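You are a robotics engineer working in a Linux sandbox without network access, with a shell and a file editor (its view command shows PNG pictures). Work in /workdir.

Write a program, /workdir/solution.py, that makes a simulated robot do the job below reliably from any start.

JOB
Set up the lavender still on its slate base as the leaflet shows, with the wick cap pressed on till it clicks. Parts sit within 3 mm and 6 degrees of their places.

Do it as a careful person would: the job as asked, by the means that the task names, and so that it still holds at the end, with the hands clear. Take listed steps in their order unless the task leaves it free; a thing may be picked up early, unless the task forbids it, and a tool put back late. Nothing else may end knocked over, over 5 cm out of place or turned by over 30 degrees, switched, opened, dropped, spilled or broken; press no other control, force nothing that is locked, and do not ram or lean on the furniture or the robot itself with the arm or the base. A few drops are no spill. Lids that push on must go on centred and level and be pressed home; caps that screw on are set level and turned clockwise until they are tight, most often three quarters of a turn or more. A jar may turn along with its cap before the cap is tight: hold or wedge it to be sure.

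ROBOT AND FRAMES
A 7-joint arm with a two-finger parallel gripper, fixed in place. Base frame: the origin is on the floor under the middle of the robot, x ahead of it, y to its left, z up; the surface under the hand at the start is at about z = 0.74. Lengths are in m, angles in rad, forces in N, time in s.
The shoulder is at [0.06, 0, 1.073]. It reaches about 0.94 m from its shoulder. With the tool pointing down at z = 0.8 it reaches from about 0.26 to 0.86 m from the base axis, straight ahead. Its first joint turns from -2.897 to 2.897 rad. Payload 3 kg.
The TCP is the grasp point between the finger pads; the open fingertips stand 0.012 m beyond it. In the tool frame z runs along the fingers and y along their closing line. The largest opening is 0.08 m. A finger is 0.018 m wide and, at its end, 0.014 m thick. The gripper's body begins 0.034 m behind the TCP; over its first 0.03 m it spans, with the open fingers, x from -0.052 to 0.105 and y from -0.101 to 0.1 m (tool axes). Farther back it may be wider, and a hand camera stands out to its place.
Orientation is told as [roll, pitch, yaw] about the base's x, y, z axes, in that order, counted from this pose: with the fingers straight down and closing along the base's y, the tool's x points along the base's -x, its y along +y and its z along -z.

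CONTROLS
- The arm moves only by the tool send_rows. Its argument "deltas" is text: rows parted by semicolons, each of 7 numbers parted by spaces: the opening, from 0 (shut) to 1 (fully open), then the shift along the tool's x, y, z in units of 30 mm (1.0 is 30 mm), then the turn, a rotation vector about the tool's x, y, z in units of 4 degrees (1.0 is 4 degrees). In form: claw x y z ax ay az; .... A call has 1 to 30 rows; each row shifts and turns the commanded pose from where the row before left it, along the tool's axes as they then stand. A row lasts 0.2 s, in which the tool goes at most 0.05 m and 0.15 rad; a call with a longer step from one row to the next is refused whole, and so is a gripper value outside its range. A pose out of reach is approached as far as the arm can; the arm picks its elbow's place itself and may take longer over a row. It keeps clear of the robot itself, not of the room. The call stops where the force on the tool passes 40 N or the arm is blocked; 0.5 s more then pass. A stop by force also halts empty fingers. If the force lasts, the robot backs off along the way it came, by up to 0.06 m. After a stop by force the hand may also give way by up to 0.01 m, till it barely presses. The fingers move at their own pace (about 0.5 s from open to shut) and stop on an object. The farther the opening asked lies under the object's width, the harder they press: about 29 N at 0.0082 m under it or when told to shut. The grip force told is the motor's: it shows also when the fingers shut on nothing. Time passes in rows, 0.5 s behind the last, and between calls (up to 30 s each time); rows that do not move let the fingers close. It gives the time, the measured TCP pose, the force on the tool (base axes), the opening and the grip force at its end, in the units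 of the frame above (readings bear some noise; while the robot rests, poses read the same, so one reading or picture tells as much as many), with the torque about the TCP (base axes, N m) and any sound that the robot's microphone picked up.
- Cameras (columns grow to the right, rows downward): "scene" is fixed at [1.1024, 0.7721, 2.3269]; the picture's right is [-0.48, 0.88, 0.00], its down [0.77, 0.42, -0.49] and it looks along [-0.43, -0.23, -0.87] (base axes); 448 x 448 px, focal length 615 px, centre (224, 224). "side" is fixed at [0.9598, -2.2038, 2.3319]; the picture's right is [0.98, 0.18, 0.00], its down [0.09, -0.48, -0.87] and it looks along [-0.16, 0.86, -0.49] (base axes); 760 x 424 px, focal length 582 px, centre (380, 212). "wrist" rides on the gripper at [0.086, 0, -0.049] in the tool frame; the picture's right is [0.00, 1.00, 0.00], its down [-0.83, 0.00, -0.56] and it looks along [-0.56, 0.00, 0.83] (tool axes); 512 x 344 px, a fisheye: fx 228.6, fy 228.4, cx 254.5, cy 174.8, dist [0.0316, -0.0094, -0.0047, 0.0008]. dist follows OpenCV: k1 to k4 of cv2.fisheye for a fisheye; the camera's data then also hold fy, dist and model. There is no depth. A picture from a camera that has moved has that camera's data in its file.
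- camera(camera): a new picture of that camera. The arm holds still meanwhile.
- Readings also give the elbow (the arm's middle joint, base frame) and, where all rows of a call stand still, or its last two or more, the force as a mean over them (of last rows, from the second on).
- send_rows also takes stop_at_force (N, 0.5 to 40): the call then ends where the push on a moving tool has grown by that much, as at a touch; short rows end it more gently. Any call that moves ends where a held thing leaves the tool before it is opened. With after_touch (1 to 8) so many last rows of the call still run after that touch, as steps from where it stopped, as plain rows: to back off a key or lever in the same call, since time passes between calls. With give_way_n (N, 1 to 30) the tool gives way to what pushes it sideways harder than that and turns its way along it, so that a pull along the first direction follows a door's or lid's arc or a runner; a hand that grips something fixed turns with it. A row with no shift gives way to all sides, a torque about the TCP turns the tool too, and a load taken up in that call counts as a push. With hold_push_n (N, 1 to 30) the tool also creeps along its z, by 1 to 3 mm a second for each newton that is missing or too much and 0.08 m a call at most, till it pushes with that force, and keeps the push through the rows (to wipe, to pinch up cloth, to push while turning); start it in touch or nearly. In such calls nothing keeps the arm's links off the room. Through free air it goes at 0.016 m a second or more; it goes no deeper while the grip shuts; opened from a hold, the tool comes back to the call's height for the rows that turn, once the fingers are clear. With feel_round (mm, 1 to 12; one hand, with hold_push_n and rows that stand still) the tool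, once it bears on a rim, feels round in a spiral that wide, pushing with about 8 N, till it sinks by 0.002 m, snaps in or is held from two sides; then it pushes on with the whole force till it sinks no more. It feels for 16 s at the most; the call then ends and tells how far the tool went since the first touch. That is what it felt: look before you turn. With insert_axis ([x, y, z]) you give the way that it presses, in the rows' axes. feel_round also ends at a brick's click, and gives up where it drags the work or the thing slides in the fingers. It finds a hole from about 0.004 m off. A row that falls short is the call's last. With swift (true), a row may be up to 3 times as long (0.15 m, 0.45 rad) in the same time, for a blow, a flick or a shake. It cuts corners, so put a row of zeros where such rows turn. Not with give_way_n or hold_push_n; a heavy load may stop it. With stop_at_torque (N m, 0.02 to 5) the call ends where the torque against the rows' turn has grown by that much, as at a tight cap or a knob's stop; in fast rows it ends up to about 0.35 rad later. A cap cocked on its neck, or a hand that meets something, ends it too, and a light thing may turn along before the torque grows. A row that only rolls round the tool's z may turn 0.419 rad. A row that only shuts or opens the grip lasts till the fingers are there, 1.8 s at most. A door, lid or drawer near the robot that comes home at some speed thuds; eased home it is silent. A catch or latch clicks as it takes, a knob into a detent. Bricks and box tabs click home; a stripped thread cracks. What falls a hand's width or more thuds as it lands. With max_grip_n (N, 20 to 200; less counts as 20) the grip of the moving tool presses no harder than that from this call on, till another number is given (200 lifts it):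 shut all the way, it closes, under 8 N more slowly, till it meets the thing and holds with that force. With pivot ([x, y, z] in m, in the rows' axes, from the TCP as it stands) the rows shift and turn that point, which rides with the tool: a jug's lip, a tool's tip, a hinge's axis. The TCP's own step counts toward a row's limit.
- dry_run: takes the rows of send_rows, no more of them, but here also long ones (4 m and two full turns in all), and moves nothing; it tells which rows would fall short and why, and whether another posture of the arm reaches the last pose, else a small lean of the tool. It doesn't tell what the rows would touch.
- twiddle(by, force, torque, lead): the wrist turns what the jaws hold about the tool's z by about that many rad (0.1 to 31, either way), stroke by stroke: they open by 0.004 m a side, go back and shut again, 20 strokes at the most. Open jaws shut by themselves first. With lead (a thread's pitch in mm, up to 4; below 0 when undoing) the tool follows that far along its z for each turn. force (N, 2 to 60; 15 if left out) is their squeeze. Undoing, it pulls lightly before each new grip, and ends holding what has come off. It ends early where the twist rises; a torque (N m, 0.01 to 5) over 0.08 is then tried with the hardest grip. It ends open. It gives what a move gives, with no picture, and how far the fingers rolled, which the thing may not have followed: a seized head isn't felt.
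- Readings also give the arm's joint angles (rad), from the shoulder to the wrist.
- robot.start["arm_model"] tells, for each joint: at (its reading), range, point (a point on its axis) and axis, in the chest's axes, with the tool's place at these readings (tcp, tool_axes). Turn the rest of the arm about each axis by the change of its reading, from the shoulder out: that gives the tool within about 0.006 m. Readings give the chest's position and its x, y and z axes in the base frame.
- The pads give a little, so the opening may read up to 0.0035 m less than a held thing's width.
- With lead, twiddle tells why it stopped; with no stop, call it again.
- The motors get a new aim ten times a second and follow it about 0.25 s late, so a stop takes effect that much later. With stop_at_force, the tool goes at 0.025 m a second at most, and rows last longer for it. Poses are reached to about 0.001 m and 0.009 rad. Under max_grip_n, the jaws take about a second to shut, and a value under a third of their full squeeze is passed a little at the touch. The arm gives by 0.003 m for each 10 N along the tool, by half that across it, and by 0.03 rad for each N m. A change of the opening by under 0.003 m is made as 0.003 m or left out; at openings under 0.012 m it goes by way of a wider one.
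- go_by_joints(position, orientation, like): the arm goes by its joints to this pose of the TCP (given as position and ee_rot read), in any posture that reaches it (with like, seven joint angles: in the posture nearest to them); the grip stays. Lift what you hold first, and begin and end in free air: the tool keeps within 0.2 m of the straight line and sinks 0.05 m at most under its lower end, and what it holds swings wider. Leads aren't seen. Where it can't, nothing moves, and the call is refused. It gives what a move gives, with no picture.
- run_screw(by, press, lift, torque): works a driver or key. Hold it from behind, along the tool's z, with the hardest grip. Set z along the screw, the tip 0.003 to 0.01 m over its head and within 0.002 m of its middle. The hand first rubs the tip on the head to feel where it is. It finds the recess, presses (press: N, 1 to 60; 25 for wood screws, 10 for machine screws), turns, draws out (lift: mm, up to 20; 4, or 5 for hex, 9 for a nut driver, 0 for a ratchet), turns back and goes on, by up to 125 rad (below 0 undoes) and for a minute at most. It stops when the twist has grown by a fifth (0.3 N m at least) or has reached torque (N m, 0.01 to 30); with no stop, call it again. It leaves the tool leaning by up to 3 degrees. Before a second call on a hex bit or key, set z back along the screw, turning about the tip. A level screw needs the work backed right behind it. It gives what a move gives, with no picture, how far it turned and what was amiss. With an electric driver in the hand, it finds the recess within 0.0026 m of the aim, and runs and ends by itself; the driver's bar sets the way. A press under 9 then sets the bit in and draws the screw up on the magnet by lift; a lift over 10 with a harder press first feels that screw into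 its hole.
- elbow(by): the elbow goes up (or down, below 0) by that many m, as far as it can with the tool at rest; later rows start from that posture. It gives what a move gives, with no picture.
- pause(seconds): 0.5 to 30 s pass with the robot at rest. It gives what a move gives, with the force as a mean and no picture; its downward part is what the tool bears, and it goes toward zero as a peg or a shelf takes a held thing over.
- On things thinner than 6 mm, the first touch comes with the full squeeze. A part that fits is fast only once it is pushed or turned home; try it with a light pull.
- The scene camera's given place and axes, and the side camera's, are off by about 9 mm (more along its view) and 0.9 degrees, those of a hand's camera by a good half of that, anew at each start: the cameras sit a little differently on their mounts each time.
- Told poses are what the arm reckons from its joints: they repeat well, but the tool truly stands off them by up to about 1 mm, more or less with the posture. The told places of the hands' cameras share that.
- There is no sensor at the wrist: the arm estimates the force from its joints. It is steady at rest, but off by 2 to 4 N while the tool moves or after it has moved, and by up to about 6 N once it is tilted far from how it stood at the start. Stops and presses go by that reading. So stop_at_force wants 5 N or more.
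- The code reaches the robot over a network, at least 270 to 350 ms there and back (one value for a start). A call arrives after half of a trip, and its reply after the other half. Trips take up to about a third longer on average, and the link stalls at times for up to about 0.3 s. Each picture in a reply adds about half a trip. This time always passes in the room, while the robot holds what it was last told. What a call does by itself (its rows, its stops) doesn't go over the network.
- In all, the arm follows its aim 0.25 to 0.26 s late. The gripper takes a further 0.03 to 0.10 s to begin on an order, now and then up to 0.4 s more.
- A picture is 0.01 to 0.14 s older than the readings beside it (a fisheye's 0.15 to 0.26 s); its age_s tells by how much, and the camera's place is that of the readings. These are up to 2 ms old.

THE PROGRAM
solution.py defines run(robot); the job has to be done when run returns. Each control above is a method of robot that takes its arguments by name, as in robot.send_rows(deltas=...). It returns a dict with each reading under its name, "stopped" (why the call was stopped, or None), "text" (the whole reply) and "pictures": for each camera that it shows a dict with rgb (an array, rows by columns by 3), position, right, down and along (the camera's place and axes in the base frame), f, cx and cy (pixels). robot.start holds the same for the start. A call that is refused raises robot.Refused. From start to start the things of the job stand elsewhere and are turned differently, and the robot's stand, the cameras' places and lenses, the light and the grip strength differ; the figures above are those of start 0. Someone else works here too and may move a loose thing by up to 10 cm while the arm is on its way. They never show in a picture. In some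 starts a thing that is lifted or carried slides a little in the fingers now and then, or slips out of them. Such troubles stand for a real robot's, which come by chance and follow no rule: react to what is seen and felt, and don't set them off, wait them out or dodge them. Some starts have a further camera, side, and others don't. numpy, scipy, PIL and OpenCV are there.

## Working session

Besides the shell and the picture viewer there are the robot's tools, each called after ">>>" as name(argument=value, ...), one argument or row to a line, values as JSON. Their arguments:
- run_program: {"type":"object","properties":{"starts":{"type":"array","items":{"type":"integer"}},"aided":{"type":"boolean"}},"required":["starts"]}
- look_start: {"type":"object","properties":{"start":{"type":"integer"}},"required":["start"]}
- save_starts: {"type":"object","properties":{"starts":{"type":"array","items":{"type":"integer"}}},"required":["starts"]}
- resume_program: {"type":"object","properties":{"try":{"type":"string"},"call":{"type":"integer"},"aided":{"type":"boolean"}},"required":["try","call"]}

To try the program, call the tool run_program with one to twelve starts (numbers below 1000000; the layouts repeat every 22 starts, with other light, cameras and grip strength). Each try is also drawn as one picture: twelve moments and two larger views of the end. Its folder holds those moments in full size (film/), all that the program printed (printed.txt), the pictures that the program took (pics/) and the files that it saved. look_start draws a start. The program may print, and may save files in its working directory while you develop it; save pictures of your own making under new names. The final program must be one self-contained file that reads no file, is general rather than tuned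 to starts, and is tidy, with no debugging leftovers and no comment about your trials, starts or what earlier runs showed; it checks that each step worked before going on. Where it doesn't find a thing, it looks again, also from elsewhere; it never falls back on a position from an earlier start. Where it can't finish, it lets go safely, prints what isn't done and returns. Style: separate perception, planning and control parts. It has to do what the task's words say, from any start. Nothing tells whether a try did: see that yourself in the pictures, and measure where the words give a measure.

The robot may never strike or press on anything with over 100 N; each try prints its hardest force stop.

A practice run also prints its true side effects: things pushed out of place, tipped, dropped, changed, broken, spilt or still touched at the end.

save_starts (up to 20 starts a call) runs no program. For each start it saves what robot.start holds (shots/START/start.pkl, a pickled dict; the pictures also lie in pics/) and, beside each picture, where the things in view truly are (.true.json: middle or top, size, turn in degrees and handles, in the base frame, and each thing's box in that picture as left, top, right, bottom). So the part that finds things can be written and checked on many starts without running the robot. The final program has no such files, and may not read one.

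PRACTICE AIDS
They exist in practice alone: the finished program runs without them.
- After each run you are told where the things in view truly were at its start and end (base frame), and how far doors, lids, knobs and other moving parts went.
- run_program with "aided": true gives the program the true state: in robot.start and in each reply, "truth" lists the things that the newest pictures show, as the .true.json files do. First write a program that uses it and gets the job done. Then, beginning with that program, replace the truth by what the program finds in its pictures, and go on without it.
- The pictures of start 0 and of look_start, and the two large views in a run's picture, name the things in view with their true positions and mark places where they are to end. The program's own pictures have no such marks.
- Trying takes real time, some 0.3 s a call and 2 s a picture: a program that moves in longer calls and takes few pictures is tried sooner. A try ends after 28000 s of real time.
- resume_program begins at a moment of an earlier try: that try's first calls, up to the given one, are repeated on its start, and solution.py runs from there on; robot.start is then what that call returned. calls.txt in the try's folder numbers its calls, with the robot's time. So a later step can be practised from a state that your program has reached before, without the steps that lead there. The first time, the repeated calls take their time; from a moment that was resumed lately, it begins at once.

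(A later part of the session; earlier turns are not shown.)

```bash
cd /workdir/dev/src; cat b2_parts.py c1_see.py c2_cal.py
```

```text
def bends(corners, radius):
    """A path through these corners with each one rounded off to this radius."""
    corners = np.array(corners, float)
    path = [corners[0]]
    for before, corner, after in zip(corners, corners[1:], corners[2:]):
        back, onward = unit(before - corner), unit(after - corner)
        half = np.arccos(back @ onward) / 2
        centre = corner + unit(back + onward) * radius / np.sin(half)
        ends = [corner + side * radius / np.tan(half) - centre for side in (back, onward)]
        path += list(centre + radius * unit(np.linspace(*ends, 12)))
    return path + [corners[-1]]


def helix(radius, low, high, turns):
    angles = np.linspace(-2 * np.pi * turns, 0, 200)
    return radius * heading(angles) + np.linspace(low, high, 200)[:, None] * UP


LUGS = 48 * heading(np.radians([90, 210, 330]))
FLAME, DROP = np.array([[-72.5, 0, 0], [72.5, 0, 0]])
HOLES = np.concatenate([FLAME + LUGS, DROP + LUGS])

SLATE = Shape(Block("grey", (-150, -70, 0), (150, 70, 18)),
              *(Lathe("grey", hoop(4.5, 7.7, 17, 18.3), at=hole[:2]) for hole in HOLES),
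              Lathe("brass", hoop(21.5, 25.5, 17, 22), at=FLAME[:2]),
              Lathe("grey", hoop(21.5, 25.5, 17, 22), at=DROP[:2]), period=2 * np.pi)
BURNER = Shape(Lathe("brass", [(0, 0), (20, 0), (20, 19.5), (18, 22), (8.8, 22), (8, 29), (0, 29)]))
BEAKER = Shape(Lathe("grey", cup(17, 20, 0, 3, 42)))
CAP = Shape(Lathe("grey", [(0, 0), (13, 0), (13, 16.2), (3, 18), (3, 25.3), (0, 25.3)]))
LEG = Shape(Lathe("black", disc(7, 11, 61)),
            Lathe("grey", [(0, 0), (2.8, 0), (4, 2), (4, 70), (2.8, 72), (0, 72)]), reversible=True)
RING = Shape(Lathe("black", hoop(44.6, 50.5, 0, 14)),
             *(Lathe("black", disc(10, 0, 14), at=lug[:2]) for lug in LUGS),
             period=2 * np.pi / 3, reversible=True)
BOILER = Shape(Lathe("copper", [(0, 0), (43, 0), (43, 8), (51, 8), (53.5, 22), (54, 34),
                                (49.6, 44.7), (41.5, 54.5), (28, 59), (28, 74), (24.3, 74),
                                (24.3, 55), (0, 55)]))
BUCKET = Shape(Lathe("copper", [(0, 0), (43, 0), (43, 8), (51, 8), (51, 70), (47.7, 70),
                                (47.7, 12), (0, 12)]))
COLUMN = Shape(Lathe("copper", [(0, 0), (22.7, 0), (22.7, 9.5), (28, 9.5), (28, 52), (24.3, 52),
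                                (24.3, 14), (0, 14)]))
CARTRIDGE = Shape(Lathe("grey", disc(22, 0, 20.4)),
                  Lathe("purple", [(0, 20), (20.7, 20), (19, 24.4), (0, 24.4)]))
HEAD = Shape(Lathe("copper", [(0, 0), (22.7, 0), (22.7, 9.5), (28, 9.5), (30, 20), (29.3, 28.7),
                              (24, 37.3), (16, 43), (9.4, 46), (0, 46)]),
             Lathe("brass", cup(5.8, 9.4, 45, 46, 60)))
COIL = Shape(Tube("copper", helix(41.5, 3.4, 49.6, 4), 3.4),
             Tube("copper", helix(41.5, 3.4, 3.4, 1), 3.4),
             Tube("copper", [(41.5, 0, 49.6), (0, 0, 55.1)], 3.4),
             Lathe("brass", cup(5.8, 9.4, 54.6, 72, 86)), period=2 * np.pi)
PIPE_PATH = bends([(-72.5, 0, 70), (-72.5, 0, 110), (72.5, 0, 55), (72.5, 0, 0)], 14)
PIPE = Shape(Tube("copper", PIPE_PATH, 5), Tube("wood", [(-24.6, 0, 91.8), (14.5, 0, 77)], 9),
             period=2 * np.pi)
RACK = Shape(Block("wood", (-62, -42, 0), (62, 42, 20)), period=np.pi)
STAND = Shape(Block("wood", (-92, -25, -12), (92, 25, 0)),
              Block("wood", (-83, -10.5, -1), (-62, 10.5, 70)),
              Lathe("wood", disc(11, 69, 84), at=FLAME[:2]),
              Lathe("wood", disc(11, -1, 14), at=DROP[:2]), period=2 * np.pi)
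PIPE_IN_STAND = Shape(*PIPE.solids, *STAND.solids, period=2 * np.pi)
LEAFLET = Shape(Block("grey", (-210, 0, 6), (210, 4, 305), lean=0.5, spacing=10 * MM),
                period=2 * np.pi)
# How high over the table the things stand that are laid out in a holder.
FOOT_HEIGHTS = {LEG: 9 * MM, PIPE_IN_STAND: 12 * MM}

# The hand, in the tool's frame; a finger's y counts from its pad.
FINGER = Shape(Block("black", (-10, 0, -10), (10, 15, 12), spacing=SPACING),
               Block("grey", (-11, 0, -22), (11, 22, -9)),
               Block("grey", (-12, 0, -36), (12, 29, -21)))
PALM = Shape(Block("grey", (-32, -103, -105), (32, 103, -34), spacing=7 * MM),
             Block("grey", (-54, -18, -90), (-20, 18, -34), spacing=7 * MM),
             Block("grey", (70, -18, -75), (107, 18, -34), spacing=7 * MM),
             Block("grey", (20, -18, -120), (95, 18, -70), spacing=7 * MM))

CAMERA_MOUNT = pose((0.086, 0, -0.0494), Rotation.from_matrix(
    [[0, -0.8265, -0.563], [1, 0, 0], [0, -0.563, 0.8265]]).as_rotvec())
PALM_ROWS = 24
FINGER_ROW = 240
LENS_CIRCLE = 255


def fingers(tool, opening):
    return [Body(FINGER, tool @ spin(turn) @ pose((0, opening / 2, 0))) for turn in (0, np.pi)]


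# ======================================================================================
# Perception
# ======================================================================================

class View:
    """A picture of the hand camera, with the tool's pose and the opening at that time."""

    def __init__(self, picture, tool, opening, mount):
        self.tool, self.opening = tool, opening
        self.camera = tool @ mount
        self.focal = np.array([picture["f"], picture.get("fy", picture["f"])])
        self.centre = np.array([picture["cx"], picture["cy"]])
        self.distortion = np.r_[picture["dist"][::-1], 1]
        self.rgb = cv2.GaussianBlur(np.asarray(picture["rgb"], np.float32), (0, 0), 0.6)
        self.size = np.array(self.rgb.shape[1::-1])
        dx, dy = (cv2.Sobel(self.rgb, -1, *order, scale=1 / 8) for order in ((1, 0), (0, 1)))
        tensor = np.stack([dx * dx - dy * dy, 2 * dx * dy], -1).sum(2)
        power = (dx * dx + dy * dy).sum(2)
        self.grain = max(np.sqrt(np.percentile(power[40:240, 100:400], 20)), 1.0)
        self.ridges = tensor / (power[..., None] + (4 * self.grain) ** 2)

    @property
    def eye(self):
        return self.camera[:3, 3]

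    def project(self, points, camera=None):
        local = apply(inverse(self.camera if camera is None else camera), points)
        off_axis = np.maximum(np.hypot(local[..., 0], local[..., 1]), 1e-9)
        angle = np.minimum(np.arctan2(off_axis, local[..., 2]), 1.6)
        scale = angle * np.polyval(self.distortion, angle ** 2) / off_axis
        return self.centre + self.focal * local[..., :2] * scale[..., None]

    def shows(self, pixels):
        """Which pixels lie in the picture, inside the lens's circle and off the palm."""
        inside = np.all((pixels > 3) & (pixels < self.size - [4, PALM_ROWS]), -1)
        return inside & (np.linalg.norm(pixels - self.centre, axis=-1) < LENS_CIRCLE)

    def sees(self, points, bodies):
        """Which points neither these bodies nor the fingers hide."""
        seen = self.shows(self.project(points))
        for body in [*bodies, *fingers(self.tool, self.opening)]:
            seen[seen] = ~body.blocks(points[seen], unit(self.eye - points[seen]))
        return seen


def sample(image, pixels, smooth=cv2.INTER_LINEAR):
    """The image's values at an array of (column, row) places."""
    places = pixels.reshape(-1, 2).astype(np.float32)
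    count = len(places)
    places = np.resize(places, (count // 4096 + 1, min(4096, count + 1), 2))
    values = cv2.remap(image, places, None, smooth, borderMode=cv2.BORDER_REPLICATE)
    channels = image.shape[2:]
    return values.reshape(-1, *channels)[:count].reshape(*pixels.shape[:-1], *channels)


class Outline:
    """The edges of a body that a view should show, in the body's own frame."""

    def __init__(self, view, body, others=(), cell=1.5):
        self.view = view
        eye = apply(inverse(body.frame), view.eye)
        points, across = body.shape.edges(eye)
        placed = apply(body.frame, points)
        seen = np.flatnonzero(view.sees(placed, [body, *others]))
        seen = seen[thinned(view.project(placed[seen]), cell)]
        self.points, self.across = points[seen], across[seen]
        self.pixels = view.project(placed[seen])
        self.normals = unit(view.project(apply(body.frame, self.points + 1e-4 * self.across))
                            - self.pixels)
        rays = unit(self.points - eye)
        covered = [body.shape.blocks(self.points + side * 1.3 * MM * self.across - 0.2 * rays, rays)
                   for side in (1, -1)]
        self.outer = covered[0] != covered[1]
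        self.weights = np.where(self.outer, 1.0, 0.5)

    def agreement(self, pixels):
        """How well the picture's edges run along the outline, were it at these pixels."""
        x, y = self.normals.T
        ridges = sample(self.view.ridges, pixels)
        return (ridges[..., 0] * (x * x - y * y) + ridges[..., 1] * 2 * x * y) @ self.weights

    def measure(self, frame, reach):
        """For each point: how far (px) the picture's nearest edge lies from it, and how
        clear that edge is (0 to 1)."""
        pixels = self.view.project(apply(frame, self.points))
        offsets = np.arange(-reach - 0.75, reach + 1, 0.5)
        colours = sample(self.view.rgb, pixels[:, None] + offsets[:, None] * self.normals[:, None],
                         cv2.INTER_CUBIC)
        slope = np.linalg.norm(np.diff(colours, axis=1), axis=2) / 0.5
        before, middle, after = slope[:, :-2], slope[:, 1:-1], slope[:, 2:]
        places = offsets[1:-2] + 0.25
        peaks = middle * ((middle >= before) & (middle > after))
        best = np.argmax(np.sqrt(peaks) * np.exp(-(places / reach) ** 2), 1)
        before, peak, after = (array[np.arange(len(best)), best] for array in (before, peaks, after))
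        fine = 0.25 * (after - before) / np.maximum(2 * peak - before - after, 1e-6)
        clarity = peak ** 2 / (peak ** 2 + (4 * self.view.grain) ** 2)
        return places[best] + np.clip(fine, -0.25, 0.25), clarity


def pixel_rates(outline, body):
    """How the outline's pixels move with each of the six changes of `Body.moved`."""
    here = outline.view.project(apply(body.frame, outline.points))
    return np.stack([outline.view.project(apply(body.moved(change).frame, outline.points)) - here
                     for change in 1e-4 * np.eye(6)], -1) / 1e-4


def shifts_within(reach, step, rise=0.0):
    marks = np.arange(-reach, reach + step / 2, step)
    heights = np.linspace(-rise, rise, 1 + 2 * int(np.ceil(rise / step / 2)))
    shifts = grid(marks, marks, heights).reshape(-1, 3)
    return shifts[np.linalg.norm(shifts[:, :2], axis=1) < reach + step / 2]


def search(body, views, shifts, others=()):
    """The one of these shifts at which the pictures' edges agree best with the body."""
    score, weight = np.zeros(len(shifts)), 1e-6
    for view in views:
        outline = Outline(view, body, others, cell=3)
        if len(outline.points):
            points = apply(body.frame, outline.points)
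            score += outline.agreement(view.project(points + shifts[:, None]))
            weight += outline.weights.sum()
    best = score.argmax()
    return Body(body.shape, shifted(body.frame, shifts[best])), score[best] / weight


def refine(body, views, leeway, others=(), reaches=(3, 2, 1.5, 1.5)):
    """Moves the body, within the leeway of the six changes, onto the pictures' edges.
    Gives it back with the share of its outer edges that the pictures show."""
    start, change, leeway = body, np.zeros(6), np.asarray(leeway, float)
    for round_, reach in enumerate(reaches):
        if round_ % 2 == 0:
            outlines = [Outline(view, body, others) for view in views]
            outlines = [outline for outline in outlines if len(outline.points)]
            if not outlines:
                return start, 0.0
        rates = np.concatenate([np.einsum("pi,pik->pk", o.normals, pixel_rates(o, body))
                                for o in outlines]) * leeway
        misses, clarity = map(np.concatenate, zip(*(o.measure(body.frame, reach) for o in outlines)))
        trust = clarity * np.concatenate([o.weights for o in outlines])
        step = np.zeros(6)
        for _ in range(6):
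            weights = trust / (1 + ((misses - rates @ step) / (0.3 * reach)) ** 2) ** 2 / 4
            step = np.linalg.solve((rates.T * weights) @ rates + np.eye(6),
                                   (rates.T * weights) @ misses - change)
        change += step
        body = start.moved(change * leeway)
    outer = np.concatenate([o.outer for o in outlines])
    shown = clarity * (np.abs(misses - rates @ step) < 0.9)
    return body, shown[outer].sum() / max(outer.sum(), 20)


def calibrate(views, slate):
    """Fits the camera's mount to the slate's holes as these views show them. Gives the
    mount, the slate, and how far (px) the views still disagree."""
    holes = (HOLES + [0, 0, 18.3]) * MM
    sightings = []
    for view in views:
        guess, _ = search(slate, [view], shifts_within(12 * MM, MM, rise=6 * MM))
        fitted, shown = refine(guess, [view], [5 * MM] * 3 + [0.02] * 3, reaches=(4, 3, 2, 1.5, 1.5))
        points = apply(fitted.frame, holes)
        seen = view.sees(points, []) & (shown > 0.4)
        sightings.append((view, holes[seen], view.project(points[seen])))

    def misses(unknown):
        mount = CAMERA_MOUNT @ pose(unknown[:3], unknown[3:6])
        frame = upright(unknown[6:9], unknown[9])
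        return np.concatenate([(view.project(apply(frame, points), view.tool @ mount) - pixels).ravel()
                               for view, points, pixels in sightings] + [unknown[:6] * 20])

    start = np.r_[np.zeros(6), slate.frame[:3, 3], yaw_of(slate.frame)]
    fit = least_squares(misses, start, x_scale=MM, loss="soft_l1", f_scale=0.5)
    spread = fit.fun.std() if len(fit.fun) > 40 else np.inf
    return (CAMERA_MOUNT @ pose(fit.x[:3], fit.x[3:6]),
            Body(SLATE, upright(fit.x[6:9], fit.x[9])), spread)
```

```bash
cd /workdir/dev/src; cat c3_find.py
```

```text
# Brightness, red over green and green over blue (logarithms, counted from the table top's)
# of each colour: their usual values and their spreads.
COLOURS = {
    "copper": ((-1.2, 0.78, 0.42), (0.8, 0.28, 0.28)),
    "brass": ((-1.1, 0.28, 0.82), (0.6, 0.14, 0.28)),
    "purple": ((-0.8, 0.22, -0.92), (0.5, 0.14, 0.22)),
    "black": ((-2.3, 0.07, -0.03), (0.6, 0.16, 0.22)),
    "grey": ((-0.4, -0.11, -0.22), (0.7, 0.07, 0.09)),
    "wood": ((-0.8, 0.18, 0.21), (0.45, 0.07, 0.09)),
    "table": ((-0.1, 0.00, 0.00), (0.45, 0.035, 0.04)),
}


# Qualities of a fit: enough to take a thing as found, to keep believing in it, to look closer.
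SURE, PLAUSIBLE, WORTH_A_LOOK = 0.4, 0.3, 0.18


def tint(rgb):
    """The cubic term undoes the camera's flattening of highlights."""
    levels = np.log(np.maximum(rgb, 0) + 8) + 0.55 * (rgb / 255) ** 3
    red, green, blue = np.moveaxis(levels, -1, 0)
    return np.stack([green, red - green, green - blue], -1)


def table_tint(views):
    """The tint of the table top, as the commonest one in the middle of the pictures."""
    tints = np.concatenate([tint(view.rgb[60:230:4, 150:360:4]).reshape(-1, 3) for view in views])
    tints = tints[tints[:, 0] > np.percentile(tints[:, 0], 40)]
    middle = np.median(tints, 0)
    for width in (0.2, 0.1, 0.06, 0.06):
        middle = np.median(tints[np.linalg.norm((tints - middle)[:, 1:], axis=1) < width], 0)
    return middle


def colour_odds(view, table):
    """For each colour, an image of how likely (0 to 255) each pixel is to show it."""
    tints = tint(view.rgb) - table
    odds = {name: np.exp(-0.5 * (((tints - usual) / spread) ** 2).sum(-1)) / np.prod(spread)
            for name, (usual, spread) in COLOURS.items()}
    total = sum(odds.values()) + 0.1
    return {name: (255 * value / total).astype(np.uint8) for name, value in odds.items()}


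def colour_share(body, views, others=()):
    """How far the body has its own colours in the pictures, and the table round it not."""
    shape, inside, outside = body.shape, [np.zeros(1)], [np.zeros(1)]
    points, colours = apply(body.frame, shape.points[shape.sparse]), shape.colours[shape.sparse]
    normals = shape.normals[shape.sparse] @ body.frame[:3, :3].T
    round_it = body.footprint + 8 * MM * unit((body.footprint - body.middle) * [1, 1, 0])
    for view in views:
        seen = np.sum(normals * unit(view.eye - points), 1) > 0.4
        seen[seen] = view.sees(points[seen], [body, *others])
        for colour in set(colours[seen]):
            pixels = view.project(points[seen & (colours == colour)])
            inside.append(sample(view.odds[colour], pixels) / 255)
        bare = view.sees(round_it, [])
        for other in (body, *others):
            bare &= ~other.blocks(np.tile(view.eye, (len(bare), 1)), unit(round_it - view.eye))
        outside.append(sample(view.odds[shape.solids[0].colour], view.project(round_it[bare])) / 255)
    return np.concatenate(inside).mean() * (1 - np.concatenate(outside).mean())


def unexplained(view, bodies):
    """The view with the colours toned down where these bodies account for them. A grey
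    body doesn't account for what is much brighter than most of it."""
    brightness = tint(view.rgb)[..., 0]
    explained = {name: np.zeros(brightness.shape, bool) for name in COLOURS}
    for body in bodies:
        points = apply(body.frame, body.shape.points)
        pixels = view.project(points)
        for colour in set(body.shape.colours):
            chosen = view.shows(pixels) & (body.shape.colours == colour)
            if not chosen.any():
                continue
            spots = np.ones(brightness.shape, np.uint8)
            spots[tuple(pixels[chosen, ::-1].astype(int).T)] = 0
            distance = np.linalg.norm(points[chosen] - view.eye, axis=1).mean()
            radius = 1.5 + 0.8 * body.shape.spacing * view.focal[0] / distance
            covered = cv2.distanceTransform(spots, cv2.DIST_L2, 3) < radius
            if colour == "grey":
                covered &= brightness < np.median(brightness[covered]) + 0.35
            explained[colour] |= covered
    rest = copy.copy(view)
    rest.odds = {name: np.where(explained[name], odds // 3, odds) for name, odds in view.odds.items()}
    return rest


class ColourVolume:
    """The space over a stretch of the table, with the colours that the views agree on."""

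    CELL, LAYER, LAYERS = 4 * MM, 8 * MM, 16

    def __init__(self, views, middle, reach, level):
        self.level, self.matches = level, {}
        self.places = grid(*(np.arange(at - reach, at + reach, self.CELL) for at in middle[:2]))
        layers = [self.layer(views, level + self.LAYER * (index + 0.5))
                  for index in range(self.LAYERS)]
        self.colours = dict(zip(COLOURS, zip(*layers)))

    def layer(self, views, height):
        cells = np.insert(self.places, 2, height, axis=2)
        votes, voters = 0, 0.3
        for view in views:
            pixels = view.project(cells)
            seen = view.shows(pixels) & (pixels[..., 1] < FINGER_ROW)
            votes += seen * np.array([sample(view.odds[name], pixels) for name in COLOURS], "f4")
            voters += seen
        return (votes / 255 / voters).astype(np.float32) ** 2

    def match(self, probes, yaw):
        """Over the stretch: how well a thing's colours fill it and end at its skin."""
        score = np.zeros(self.places.shape[:2], np.float32)
        for (points, colours), weight in zip(probes, (1.0, -0.8)):
            for point, colour in zip(apply(spin(yaw), points), colours):
                index = np.clip(int(point[2] / self.LAYER), 0, self.LAYERS - 1)
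                shift = np.c_[np.eye(2), -np.rint(point[1::-1] / self.CELL)]
                score += weight / len(points) * cv2.warpAffine(
                    self.colours[colour][index], shift, score.shape[::-1], flags=cv2.INTER_NEAREST)
        return score

    def peaks(self, model, yaws):
        """The likeliest frames for a body that is given as it would rest at the origin."""
        probes, score, best_yaw = model.probes(), -1, 0
        for yaw in yaws:
            match = self.match(probes, yaw)
            score, best_yaw = np.maximum(score, match), np.where(match > score, yaw, best_yaw)
        near_table = ndimage.uniform_filter(self.colours["table"][0], 60) > 0.1
        peaks = (score == ndimage.maximum_filter(score, 7)) & (score > 0.01) & near_table
        order = np.argsort(-score[peaks])[:200]
        return [upright((*place, self.level), yaw) @ model.frame
                for place, yaw in zip(self.places[peaks][order], best_yaw[peaks][order])]

    def candidates(self, model, count, taken, yaws=None):
        """The likeliest bodies of this model that keep clear of the taken ones."""
        key = model.shape, model.frame.tobytes()
        if key not in self.matches:
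            period, radius = turning(model)
            every = np.arange(0, period + 1e-6, 8 * MM / radius)
            self.matches[key] = self.peaks(model, every if yaws is None else yaws)
        bodies = (Body(model.shape, frame) for frame in self.matches[key])
        return list(itertools.islice((body for body in bodies if has_room(body, taken)), count))


def turning(body):
    """After what turn about the vertical the body looks the same, and how far out it reaches."""
    if np.linalg.norm(body.frame[:2, 2]) < 0.01:
        return body.shape.period, body.shape.radius
    return np.pi * (2 - body.shape.reversible), body.shape.extent


def laid_out(shape):
    return Body(shape, upright(FOOT_HEIGHTS.get(shape, 0.0) * UP))


def has_room(body, others):
    """Whether the body is within the arm's reach and has its bit of table to itself."""
    if not 0.2 < np.linalg.norm(body.middle[:2]) < 1.05:
        return False
    inner = 0.6 * body.footprint + 0.4 * body.middle
    return not any(other.covers(inner).any() for other in others)


def nearest_views(views, body, count):
    """The views that show the body largest."""
    showing = [view for view in views if view.sees(body.middle[None], [])[0]]
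    return sorted(showing, key=lambda view: np.linalg.norm(view.eye - body.middle))[:count]


def around(frame, bodies):
    """The bodies that may hide something at this pose from a camera above it."""
    return [body for body in bodies if level_gap(body.frame, frame) < body.shape.extent + 0.15]


def settle(body, views, reach, others=(), turn=None):
    """Fits a body that rests within `reach` and `turn` of where it is thought to be. Gives
    it back with the fit's quality (0 to 1)."""
    period, radius = turning(body)
    turn = min(period / 2, 1.5 * reach / radius if turn is None else turn)
    turns = np.linspace(-turn, turn, 1 + 2 * int(turn * radius / (2.5 * MM)))
    shifts = shifts_within(reach, max(reach / 8, MM))
    body, _ = best_of(search(body.moved(angle * np.eye(6)[5]), views, shifts, others)
                      for angle in turns)
    body, shown = refine(body, views, [5 * MM, 5 * MM, 0, 0, 0, 0.1 * bool(period)], others)
    return body, shown * np.sqrt(colour_share(body, views, others))


def weigh(body, views, others):
    """Fits a body that colours suggest, either way round; it counts less if only one view
    shows it."""
    ways = [body, body.rolled(np.pi * UP)][:1 + (turning(body)[0] > 4)]
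    turn = np.pi if body.shape is RING else None
    views = nearest_views(views, body, 3)
    body, quality = best_of(settle(way, views, 8 * MM, others, turn) for way in ways)
    return body, quality * len(nearest_views(views, body, 2)) / 2


def best_of(fits):
    return max(fits, key=lambda fit: fit[1], default=(None, 0.0))


def marks_shown(slate, views):
    """How much brighter the white marks round the slate's holes are than the holes."""
    circle = heading(np.linspace(0, 2 * np.pi, 8, endpoint=False))
    marks = (HOLES[:, None] + 18 * UP + np.array([6, 13])[:, None, None, None] * circle) * MM
    marks = apply(slate.frame, marks)
    inner, outer = np.mean([sample(view.rgb, view.project(marks)).mean((1, 2, 3))
                            for view in views], 0)
    return inner - outer


def find_slate(volume, views):
    slate, quality = best_of(settle(body, nearest_views(views, body, 2), reach, turn=0.15)
                             for body in volume.candidates(laid_out(SLATE), 3, [])
                             for reach in (16 * MM, 40 * MM, 56 * MM))
    if quality < 0.25:
        return None
    ways = [Body(SLATE, slate.frame @ spin(turn)) for turn in (0, np.pi)]
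    return max(ways, key=lambda way: marks_shown(way, nearest_views(views, way, 3)))


def find_leaflet(volume, views, taken):
    """The leaflet leans at the back of the table, facing the robot."""
    facing = np.arange(-1.5, 0, 0.04)
    fits = [(body, 0) for body in volume.candidates(laid_out(LEAFLET), 6, taken, facing)]
    for _ in range(2):
        fits = [settle(body, nearest_views(views, body, 3), 40 * MM, taken, turn=0.12)
                for body, _ in fits]
    leaflet, quality = best_of(fits)
    return leaflet if quality > 0.3 else None


def find_parts(volume, views, wanted, taken):
    """Finds things of the wanted shapes that stand as they are laid out, the surest first,
    each on a spot of its own. Also gives the fits that were too poor to go by."""
    wanted, found, fits = list(wanted), [], {}
    while True:
        options = []
        for shape in set(wanted):
            for body in volume.candidates(laid_out(shape), 3 if shape.period else 12, taken + found):
                key = shape, *body.middle
                if key not in fits:
                    fits[key] = weigh(body, views, taken + found)
                options.append(fits[key])
        options = [fit for fit in options if has_room(fit[0], taken + found)]
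        body, quality = best_of(options)
        if quality < SURE:
            return found, options
        body.quality = quality  # DEV
        found.append(body)
        wanted.remove(body.shape)
```

```bash
cd /workdir/dev/src; cat c4_scene.py
```

```text
ON_TABLE = [2 * MM, 2 * MM, 0, 0, 0, 0.005]
IN_SEAT = [2 * MM, 2 * MM, 0.3 * MM, 0.005, 0.005, 0.05]
IN_HAND = [2 * MM, MM, 2 * MM, 0.02, 0.03, 0.04]
ANY_WAY = [4 * MM, 4 * MM, 4 * MM, 0.12, 0.12, 0.12]
SITS_WELL = 0.8
CLOSE_BY = 0.09
FLAT_TOP = 18 * MM


def fit_freely(body, views, others, reach=6 * MM):
    """Fits a body that may have shifted and tilted a little in any way."""
    guess, _ = search(body, views, shifts_within(reach, 1.5 * MM, rise=reach), others)
    return refine(guess, views, ANY_WAY, others, reaches=(5, 4, 3, 2, 1.5, 1.5))


def fit_load(load, view):
    """Where the view shows the load, which may have slid or turned between the pads."""
    local = copy.copy(view)
    local.tool, local.camera = np.eye(4), inverse(view.tool) @ view.camera
    down = -upward(view.tool)
    along_pads = grid(np.arange(-9, 9.1, 0.7), [0], np.arange(-4, 12.1, 0.7)).reshape(-1, 3) * MM
    frames = [tip(pitch) @ load.frame for pitch in np.radians([0, -4, 4, -8, 8])]
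    if load.shape is RING:
        frames += [load.frame @ spin(turn) for turn in np.radians([-4, -2, 2, 4])]
    guesses = [search(Body(load.shape, frame), [local], along_pads)[0] for frame in frames]
    guesses += [search(load, [local], np.outer(np.arange(*depths, 0.5), down) * MM)[0]
                for depths in ((1.5, 12), (12, 24))]

    def weighed(guess):
        """The fit's merit falls with how unusual such a slide is."""
        body, shown = refine(guess, [local], IN_HAND, reaches=(3, 3, 2, 2, 1.5, 1.5))
        slide = body.frame @ inverse(load.frame)
        shift = slide[:3, 3] / MM
        drop, aside = shift @ down, abs(np.cross(shift, down)[1])
        doubt = (0.03 * (guess is not load) + 0.002 * abs(drop) + 0.02 * max(-drop, 0)
                 + 0.008 * aside + 0.008 * abs(np.degrees(rotvec_of(slide)[1])))
        return body, 0.6 * shown + 0.4 * search(body, [local], np.zeros((1, 3)))[1] - doubt

    fits = [weighed(guess) for guess in (load, *guesses)]
    body, merit = best_of(fits)
    moves = apply(body.frame, load.shape.hull) - apply(load.frame, load.shape.hull)
    dev_note("load", held=load, kept=fits[0][1], merit=merit, slid=body.frame @ inverse(load.frame), most=np.abs(moves).max() * 1000)  # DEV
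    return body if np.abs(moves).max() > 1.6 * MM else load


def misfit(frame, place, shape):
    """How far a part is from its place, as a share of what the job allows."""
    off = inverse(place) @ frame
    yaw = wrapped(yaw_of(off), shape.period) if shape.period else 0
    distance = np.linalg.norm(apply(off, shape.middle) - shape.middle)
    return max(distance / (3 * MM), np.hypot(tilt_of(off), yaw) / np.radians(6))


def in_sight(body, views, others):
    """The views that show enough of the body's outline to judge it by."""
    near = [view for view in nearest_views(views, body, 4)
            if np.linalg.norm(view.eye - body.middle) < 0.5]
    return [view for view in near if Outline(view, body, others).outer.sum() > 30]


def rests_of(shape):
    """The shape in each way that it may come to rest, on the table or on something flat."""
    if shape is LEG:
        standing = [laid_out(LEG).frame]
    else:
        standing = [upright(height * UP) for height in (0, FLAT_TOP) if shape is not PIPE]
    lying = [raised(rest, height) for rest in shape.fallen_rests() for height in (0, FLAT_TOP)]
    return [Body(shape, frame) for frame in standing + lying]


def fit_colours(body, views):
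    """Shifts and turns the body in any way till the views show its colours best."""
    shape, random = body.shape, np.random.default_rng(0)
    picks = {colour: random.choice(np.flatnonzero(shape.colours == colour), 60)
             for colour in np.unique(shape.colours)}
    for spread in (1, 0.8, 0.6, 0.4, 0.3, 0.2):
        changes = spread * random.normal(size=(400, 6)) * np.repeat([6 * MM, 0.22], 3)
        frames = np.array([body.moved(change).frame for change in changes])
        scores = np.zeros(len(frames))
        for (colour, pick), view in itertools.product(picks.items(), views):
            points, normals = (vectors[pick] @ frames[:, :3, :3].swapaxes(1, 2)
                               for vectors in (shape.points, shape.normals))
            points += frames[:, None, :3, 3]
            facing = np.sum(normals * unit(view.eye - points), -1) > 0
            odds = sample(view.odds[colour], view.project(points))
            scores += np.sqrt(np.mean(shape.colours == colour)) * (odds * facing).sum(1) / (facing.sum(1) + 1)
        body = body.moved(changes[np.argsort(-scores)[:12]].mean(0))
    return body


def propped(body, views, others):
    """The best fit near this body that needn't rest flat; it counts a little less."""
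    views = nearest_views(views, body, 4)

    def weighed(frame):
        fitted, shown = fit_freely(Body(body.shape, frame), views, others, reach=4 * MM)
        return fitted, shown * np.sqrt(colour_share(fitted, views, others)) - 0.08

    fits = [weighed(body.frame), weighed(fit_colours(body, views).frame)]
    if body.shape in (RING, COIL):
        fits += [weighed(fits[1][0].frame @ spin(roll)) for roll in np.arange(0.5, body.shape.period, 0.5)]
    return best_of(fits + [weighed(best_of(fits)[0].frame @ spin(roll)) for roll in (-0.2, 0, 0.2)])


def mouth_shown(beaker, views):
    """How clearly the beaker is darker inside its rim, where the views look into it."""
    circle = heading(np.linspace(0, 2 * np.pi, 16, endpoint=False))
    marks = apply(beaker.frame, (np.array([18.5, 13])[:, None, None] * circle + 42 * UP) * MM)
    evidence = 0.0
    for view in nearest_views(views, beaker, 4):
        rim, inside = tint(sample(view.rgb, view.project(marks)))[..., 0].mean(1)
        evidence += (rim - inside - 0.12) * max(unit(view.eye - marks[0, 0]) @ beaker.frame[:3, 2], 0)
    return evidence


def is_possible(body, others):
    return not any(body.runs_into(other) for other in around(body.frame, others))


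def stray_fits(volume, views, shape, others, seeds):
    """Fits for a part that may have fallen or been moved. `seeds` are frames worth trying."""
    flat = [body for body in others if body.shape in (SLATE, RACK)]
    bodies = [Body(shape, frame) for frame in seeds]
    for rest in rests_of(shape):
        is_raised = rest.footprint[0, 2] > 5 * MM
        bodies += [body for body in volume.candidates(rest, 30, [])
                   if any(base.covers(body.middle[None])[0] for base in flat) == is_raised][:4]
    fits = [weigh(body, views, around(body.frame, others)) for body in bodies]
    fits = [(body, quality * (0.88 if tilt_of(body.frame) > 2.4 else 1)) for body, quality in fits]
    best = []
    for body, quality in sorted(fits, key=lambda fit: -fit[1]):
        if any(np.linalg.norm(body.middle - other.middle) < shape.extent for other, _ in best):
            continue
        options = [(body, quality)]
        if len(best) < 3 and 0.12 < quality < 0.72 and len(nearest_views(views, body, 2)) == 2:
            options.append(propped(body, views, around(body.frame, others)))
        best += sorted((fit for fit in options if is_possible(fit[0], others)), key=lambda fit: -fit[1])[:1]
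    if shape is BEAKER:
        flip = turned(np.eye(4), (0, np.pi, 0), BEAKER.middle)
        best = [(max(body, Body(BEAKER, body.frame @ flip), key=lambda way: mouth_shown(way, views)), quality)
                for body, quality in best]
    return best


class Scene:
    """What is known of the things on the table. Placed parts count from the slate."""

    def __init__(self, steps):
        self.steps, self.slate, self.ground = steps, None, None
        self.fixtures, self.loose, self.placed, self.finished = [], [], {}, set()
        self.rack_holes, self.last_rests, self.leads = [], {}, []

    @property
    def level(self):
        return self.slate.frame[2, 3] if self.slate else TABLE_LEVEL

    def built(self, *without):
        return [Body(part.shape, self.slate.frame @ part.frame)
                for name, part in self.placed.items() if name not in without]

    def bodies(self, *without):
        """All that is known, except these loose bodies and the parts placed in these steps."""
        known = [self.slate, *self.fixtures, *self.loose, *self.built(*without)]
        return [body for body in known if body not in (None, *without)]

    def near(self, frame, *without):
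        return around(frame, self.bodies(*without))

    def loose_near(self, body):
        """The loose body that now stands for this one."""
        return min((other for other in self.loose if other.shape is body.shape),
                   key=lambda other: gap(other.frame, body.frame))

    def missing(self):
        """The steps whose parts are neither in their places nor known to lie about."""
        stock, missing = Counter(body.shape for body in self.loose), []
        for step in self.steps:
            stock[step.shape] -= step.name not in self.placed
            if step.name not in self.placed and stock[step.shape] < 0:
                missing.append(step)
        return missing

    def open_steps(self, shape):
        """The steps for parts of this shape whose places are empty and ready."""
        return [step for step in self.steps if step.shape is shape and step.name not in self.placed
                and all(name in self.placed for name in step.supports)]

    def empty_holders(self, shape):
        """The frames at which a part that can't stand by itself can be put away."""
        holders = {LEG: self.rack_holes,
                   PIPE: [body.frame for body in self.fixtures if body.shape is STAND]}
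        return [frame for frame in holders.get(shape, [])
                if not any(body.stands and gap(body.frame, frame) < 10 * MM for body in self.loose)]

    def seat(self, step):
        """The step's place, moved along with what it rests on where that stands clearly off."""
        places = {other.name: other.place for other in self.steps}
        offsets = [(self.placed[name].frame - places[name])[:3, 3] * [1, 1, 0]
                   for name in step.supports]
        offset = np.mean(offsets or [np.zeros(3)], 0)
        return shifted(step.place, unit(offset) * max(np.linalg.norm(offset) - 0.7 * MM, 0))

    def aim(self, step):
        """What a placed part is judged against. The cap centres itself on the burner."""
        return self.seat(step) if step.shape is CAP else step.place

    def forget(self, body):
        """Stops counting on a loose body, but keeps its frame as one worth trying."""
        self.loose.remove(body)
        self.last_rests[body.shape] = [body.frame]

    def take_stock(self, views, middle, reach):
        """Brings the loose things up to date with views of a stretch of the table. Tells
        whether everything is accounted for; if not, `leads` holds spots to look at closely."""
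        volume, self.leads = ColourVolume(views, middle, reach, self.level), []
        if not self.still_there(self.slate, views):
            slate = find_slate(volume, views)
            if slate is None:
                return False
            self.slate = slate
        self.fixtures = [body for body in self.fixtures
                         if body.shape is RACK or self.still_there(body, views)]
        if not self.fixture(LEAFLET):
            self.fixtures += filter(None, [find_leaflet(volume, views, [self.slate])])
        self.loose = [body for body in self.loose if self.still_there(body, views)]
        doubtful = []
        if self.ground is None:
            doubtful = self.find_laid_out(volume, views)
        elif self.missing():
            doubtful = self.find_strays(views, middle, reach)
        self.leads = [body.middle for body, quality in sorted(doubtful, key=lambda fit: -fit[1])
                      if quality > WORTH_A_LOOK]
        dev_scene(self)  # DEV
        return not self.missing()

    def inspect_near(self, views, spot):
        """Measures the placed parts near a spot that nothing stands over, from the top down."""
        if self.still_there(self.slate, views):
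            for step in reversed(self.steps):
                if (step.name in self.placed and not self.is_covered(step)
                        and level_gap(self.slate.frame @ step.place, pose(spot)) < 2 * CLOSE_BY):
                    self.inspect(step, views)

    def is_covered(self, step):
        """Whether another placed part rests on this one or stands over it."""
        return any(step.name in other.supports
                   or (level_gap(other.place, step.place) < MM and other.place[2, 3] > step.place[2, 3])
                   for other in self.steps if other.name in self.placed)

    def fixture(self, shape):
        return next((body for body in self.fixtures if body.shape is shape), None)

    def still_there(self, body, views):
        others = self.near(body.frame, body)
        views = in_sight(body, views, others)
        quality = settle(body, views, 3 * MM, others)[1] if len(views) > 1 else 1.0
        if quality < 0.5: dev_note("doubt", shape=_names()[body.shape], body=body, quality=quality)  # DEV
        return quality > PLAUSIBLE

    def inspect(self, step, views):
        """Measures a placed part. One that sits badly counts as loose again if it can be
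        taken off; one that isn't there counts as missing."""
        part = Body(step.shape, self.slate.frame @ self.placed[step.name].frame)
        others = self.near(part.frame, step.name)
        views = in_sight(part, views, others)
        if len(views) < 2:
            return
        (seated, seated_shown), (free, free_shown) = (refine(part, views, IN_SEAT, others),
                                                      fit_freely(part, views, others))
        seen = free if free_shown > seated_shown + 0.1 else seated
        off = misfit(seen.frame, self.slate.frame @ self.aim(step), step.shape)
        dev_note("inspect", name=step.name, seated_shown=seated_shown, free_shown=free_shown, off=off, part=inverse(self.slate.frame @ step.place) @ seen.frame)  # DEV
        if max(seated_shown, free_shown) < 0.25:
            self.unplace(step)
        elif off > (1.0 if step.name in self.finished else SITS_WELL) and not step.drop:
            self.unplace(step)
            self.loose.append(seen)
        else:
            frame = shifted(part.frame, seen.middle - part.middle)
            self.placed[step.name] = Body(step.shape, inverse(self.slate.frame) @ frame)

    def unplace(self, step):
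        del self.placed[step.name]
        self.finished.discard(step.name)

    def set_stand(self, frame):
        self.fixtures = [body for body in self.fixtures if body.shape is not STAND]
        self.fixtures.append(Body(STAND, frame))

    def find_laid_out(self, volume, views):
        """Looks for the parts as they stand at the start. Gives the doubtful fits."""
        wanted = [PIPE_IN_STAND if step.shape is PIPE else step.shape for step in self.missing()]
        found, doubtful = find_parts(volume, views, wanted, self.bodies())
        for body in found:
            if body.shape is PIPE_IN_STAND:
                self.set_stand(body.frame)
                body = Body(PIPE, body.frame)
            self.loose.append(body)
        if not self.missing():
            self.rack_holes = [body.frame for body in self.loose if body.shape is LEG]
            legs = np.array(self.rack_holes)[:, :2, 3]
            x, y = np.linalg.svd(legs - legs.mean(0))[2][0]
            self.fixtures.append(Body(RACK, upright((*legs.mean(0), self.level), np.arctan2(y, x))))
            self.ground = np.array([body.middle[:2] for body in (self.slate, *self.loose)])
        return doubtful

    def find_strays(self, views, middle, reach):
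        """Looks for the missing parts, wherever and however they lie. Only a fit near the
        middle of the views is taken; gives the others."""
        known = [body for body in self.bodies() if body.shape is not STAND]
        views = [unexplained(view, known) for view in views]
        volume, doubtful = ColourVolume(views, middle, reach, self.level), []
        for shape in [step.shape for step in self.missing()]:
            places = [(step, self.slate.frame @ step.place) for step in self.open_steps(shape)]
            seeds = [place for _, place in places] + self.last_rests.get(shape, [])
            if shape is PIPE:
                for body in find_parts(volume, views, [PIPE_IN_STAND], known)[0]:
                    self.set_stand(body.frame)
                    seeds.append(body.frame)
            fits = stray_fits(volume, views, shape, self.bodies(), seeds)
            body, quality = best_of(fits)
            dev_note("stray", shape=_names()[shape], body=body, quality=quality, middle=np.array(middle))  # DEV
            if quality < SURE or np.linalg.norm(body.middle[:2] - middle[:2]) > CLOSE_BY:
                doubtful += fits
                continue
            for step, place in places:
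                if misfit(body.frame, place, shape) < (2 if step.drop else SITS_WELL):
                    self.placed[step.name] = Body(shape, inverse(self.slate.frame) @ body.frame)
                    break
            else:
                self.loose.append(body)
        return doubtful
```

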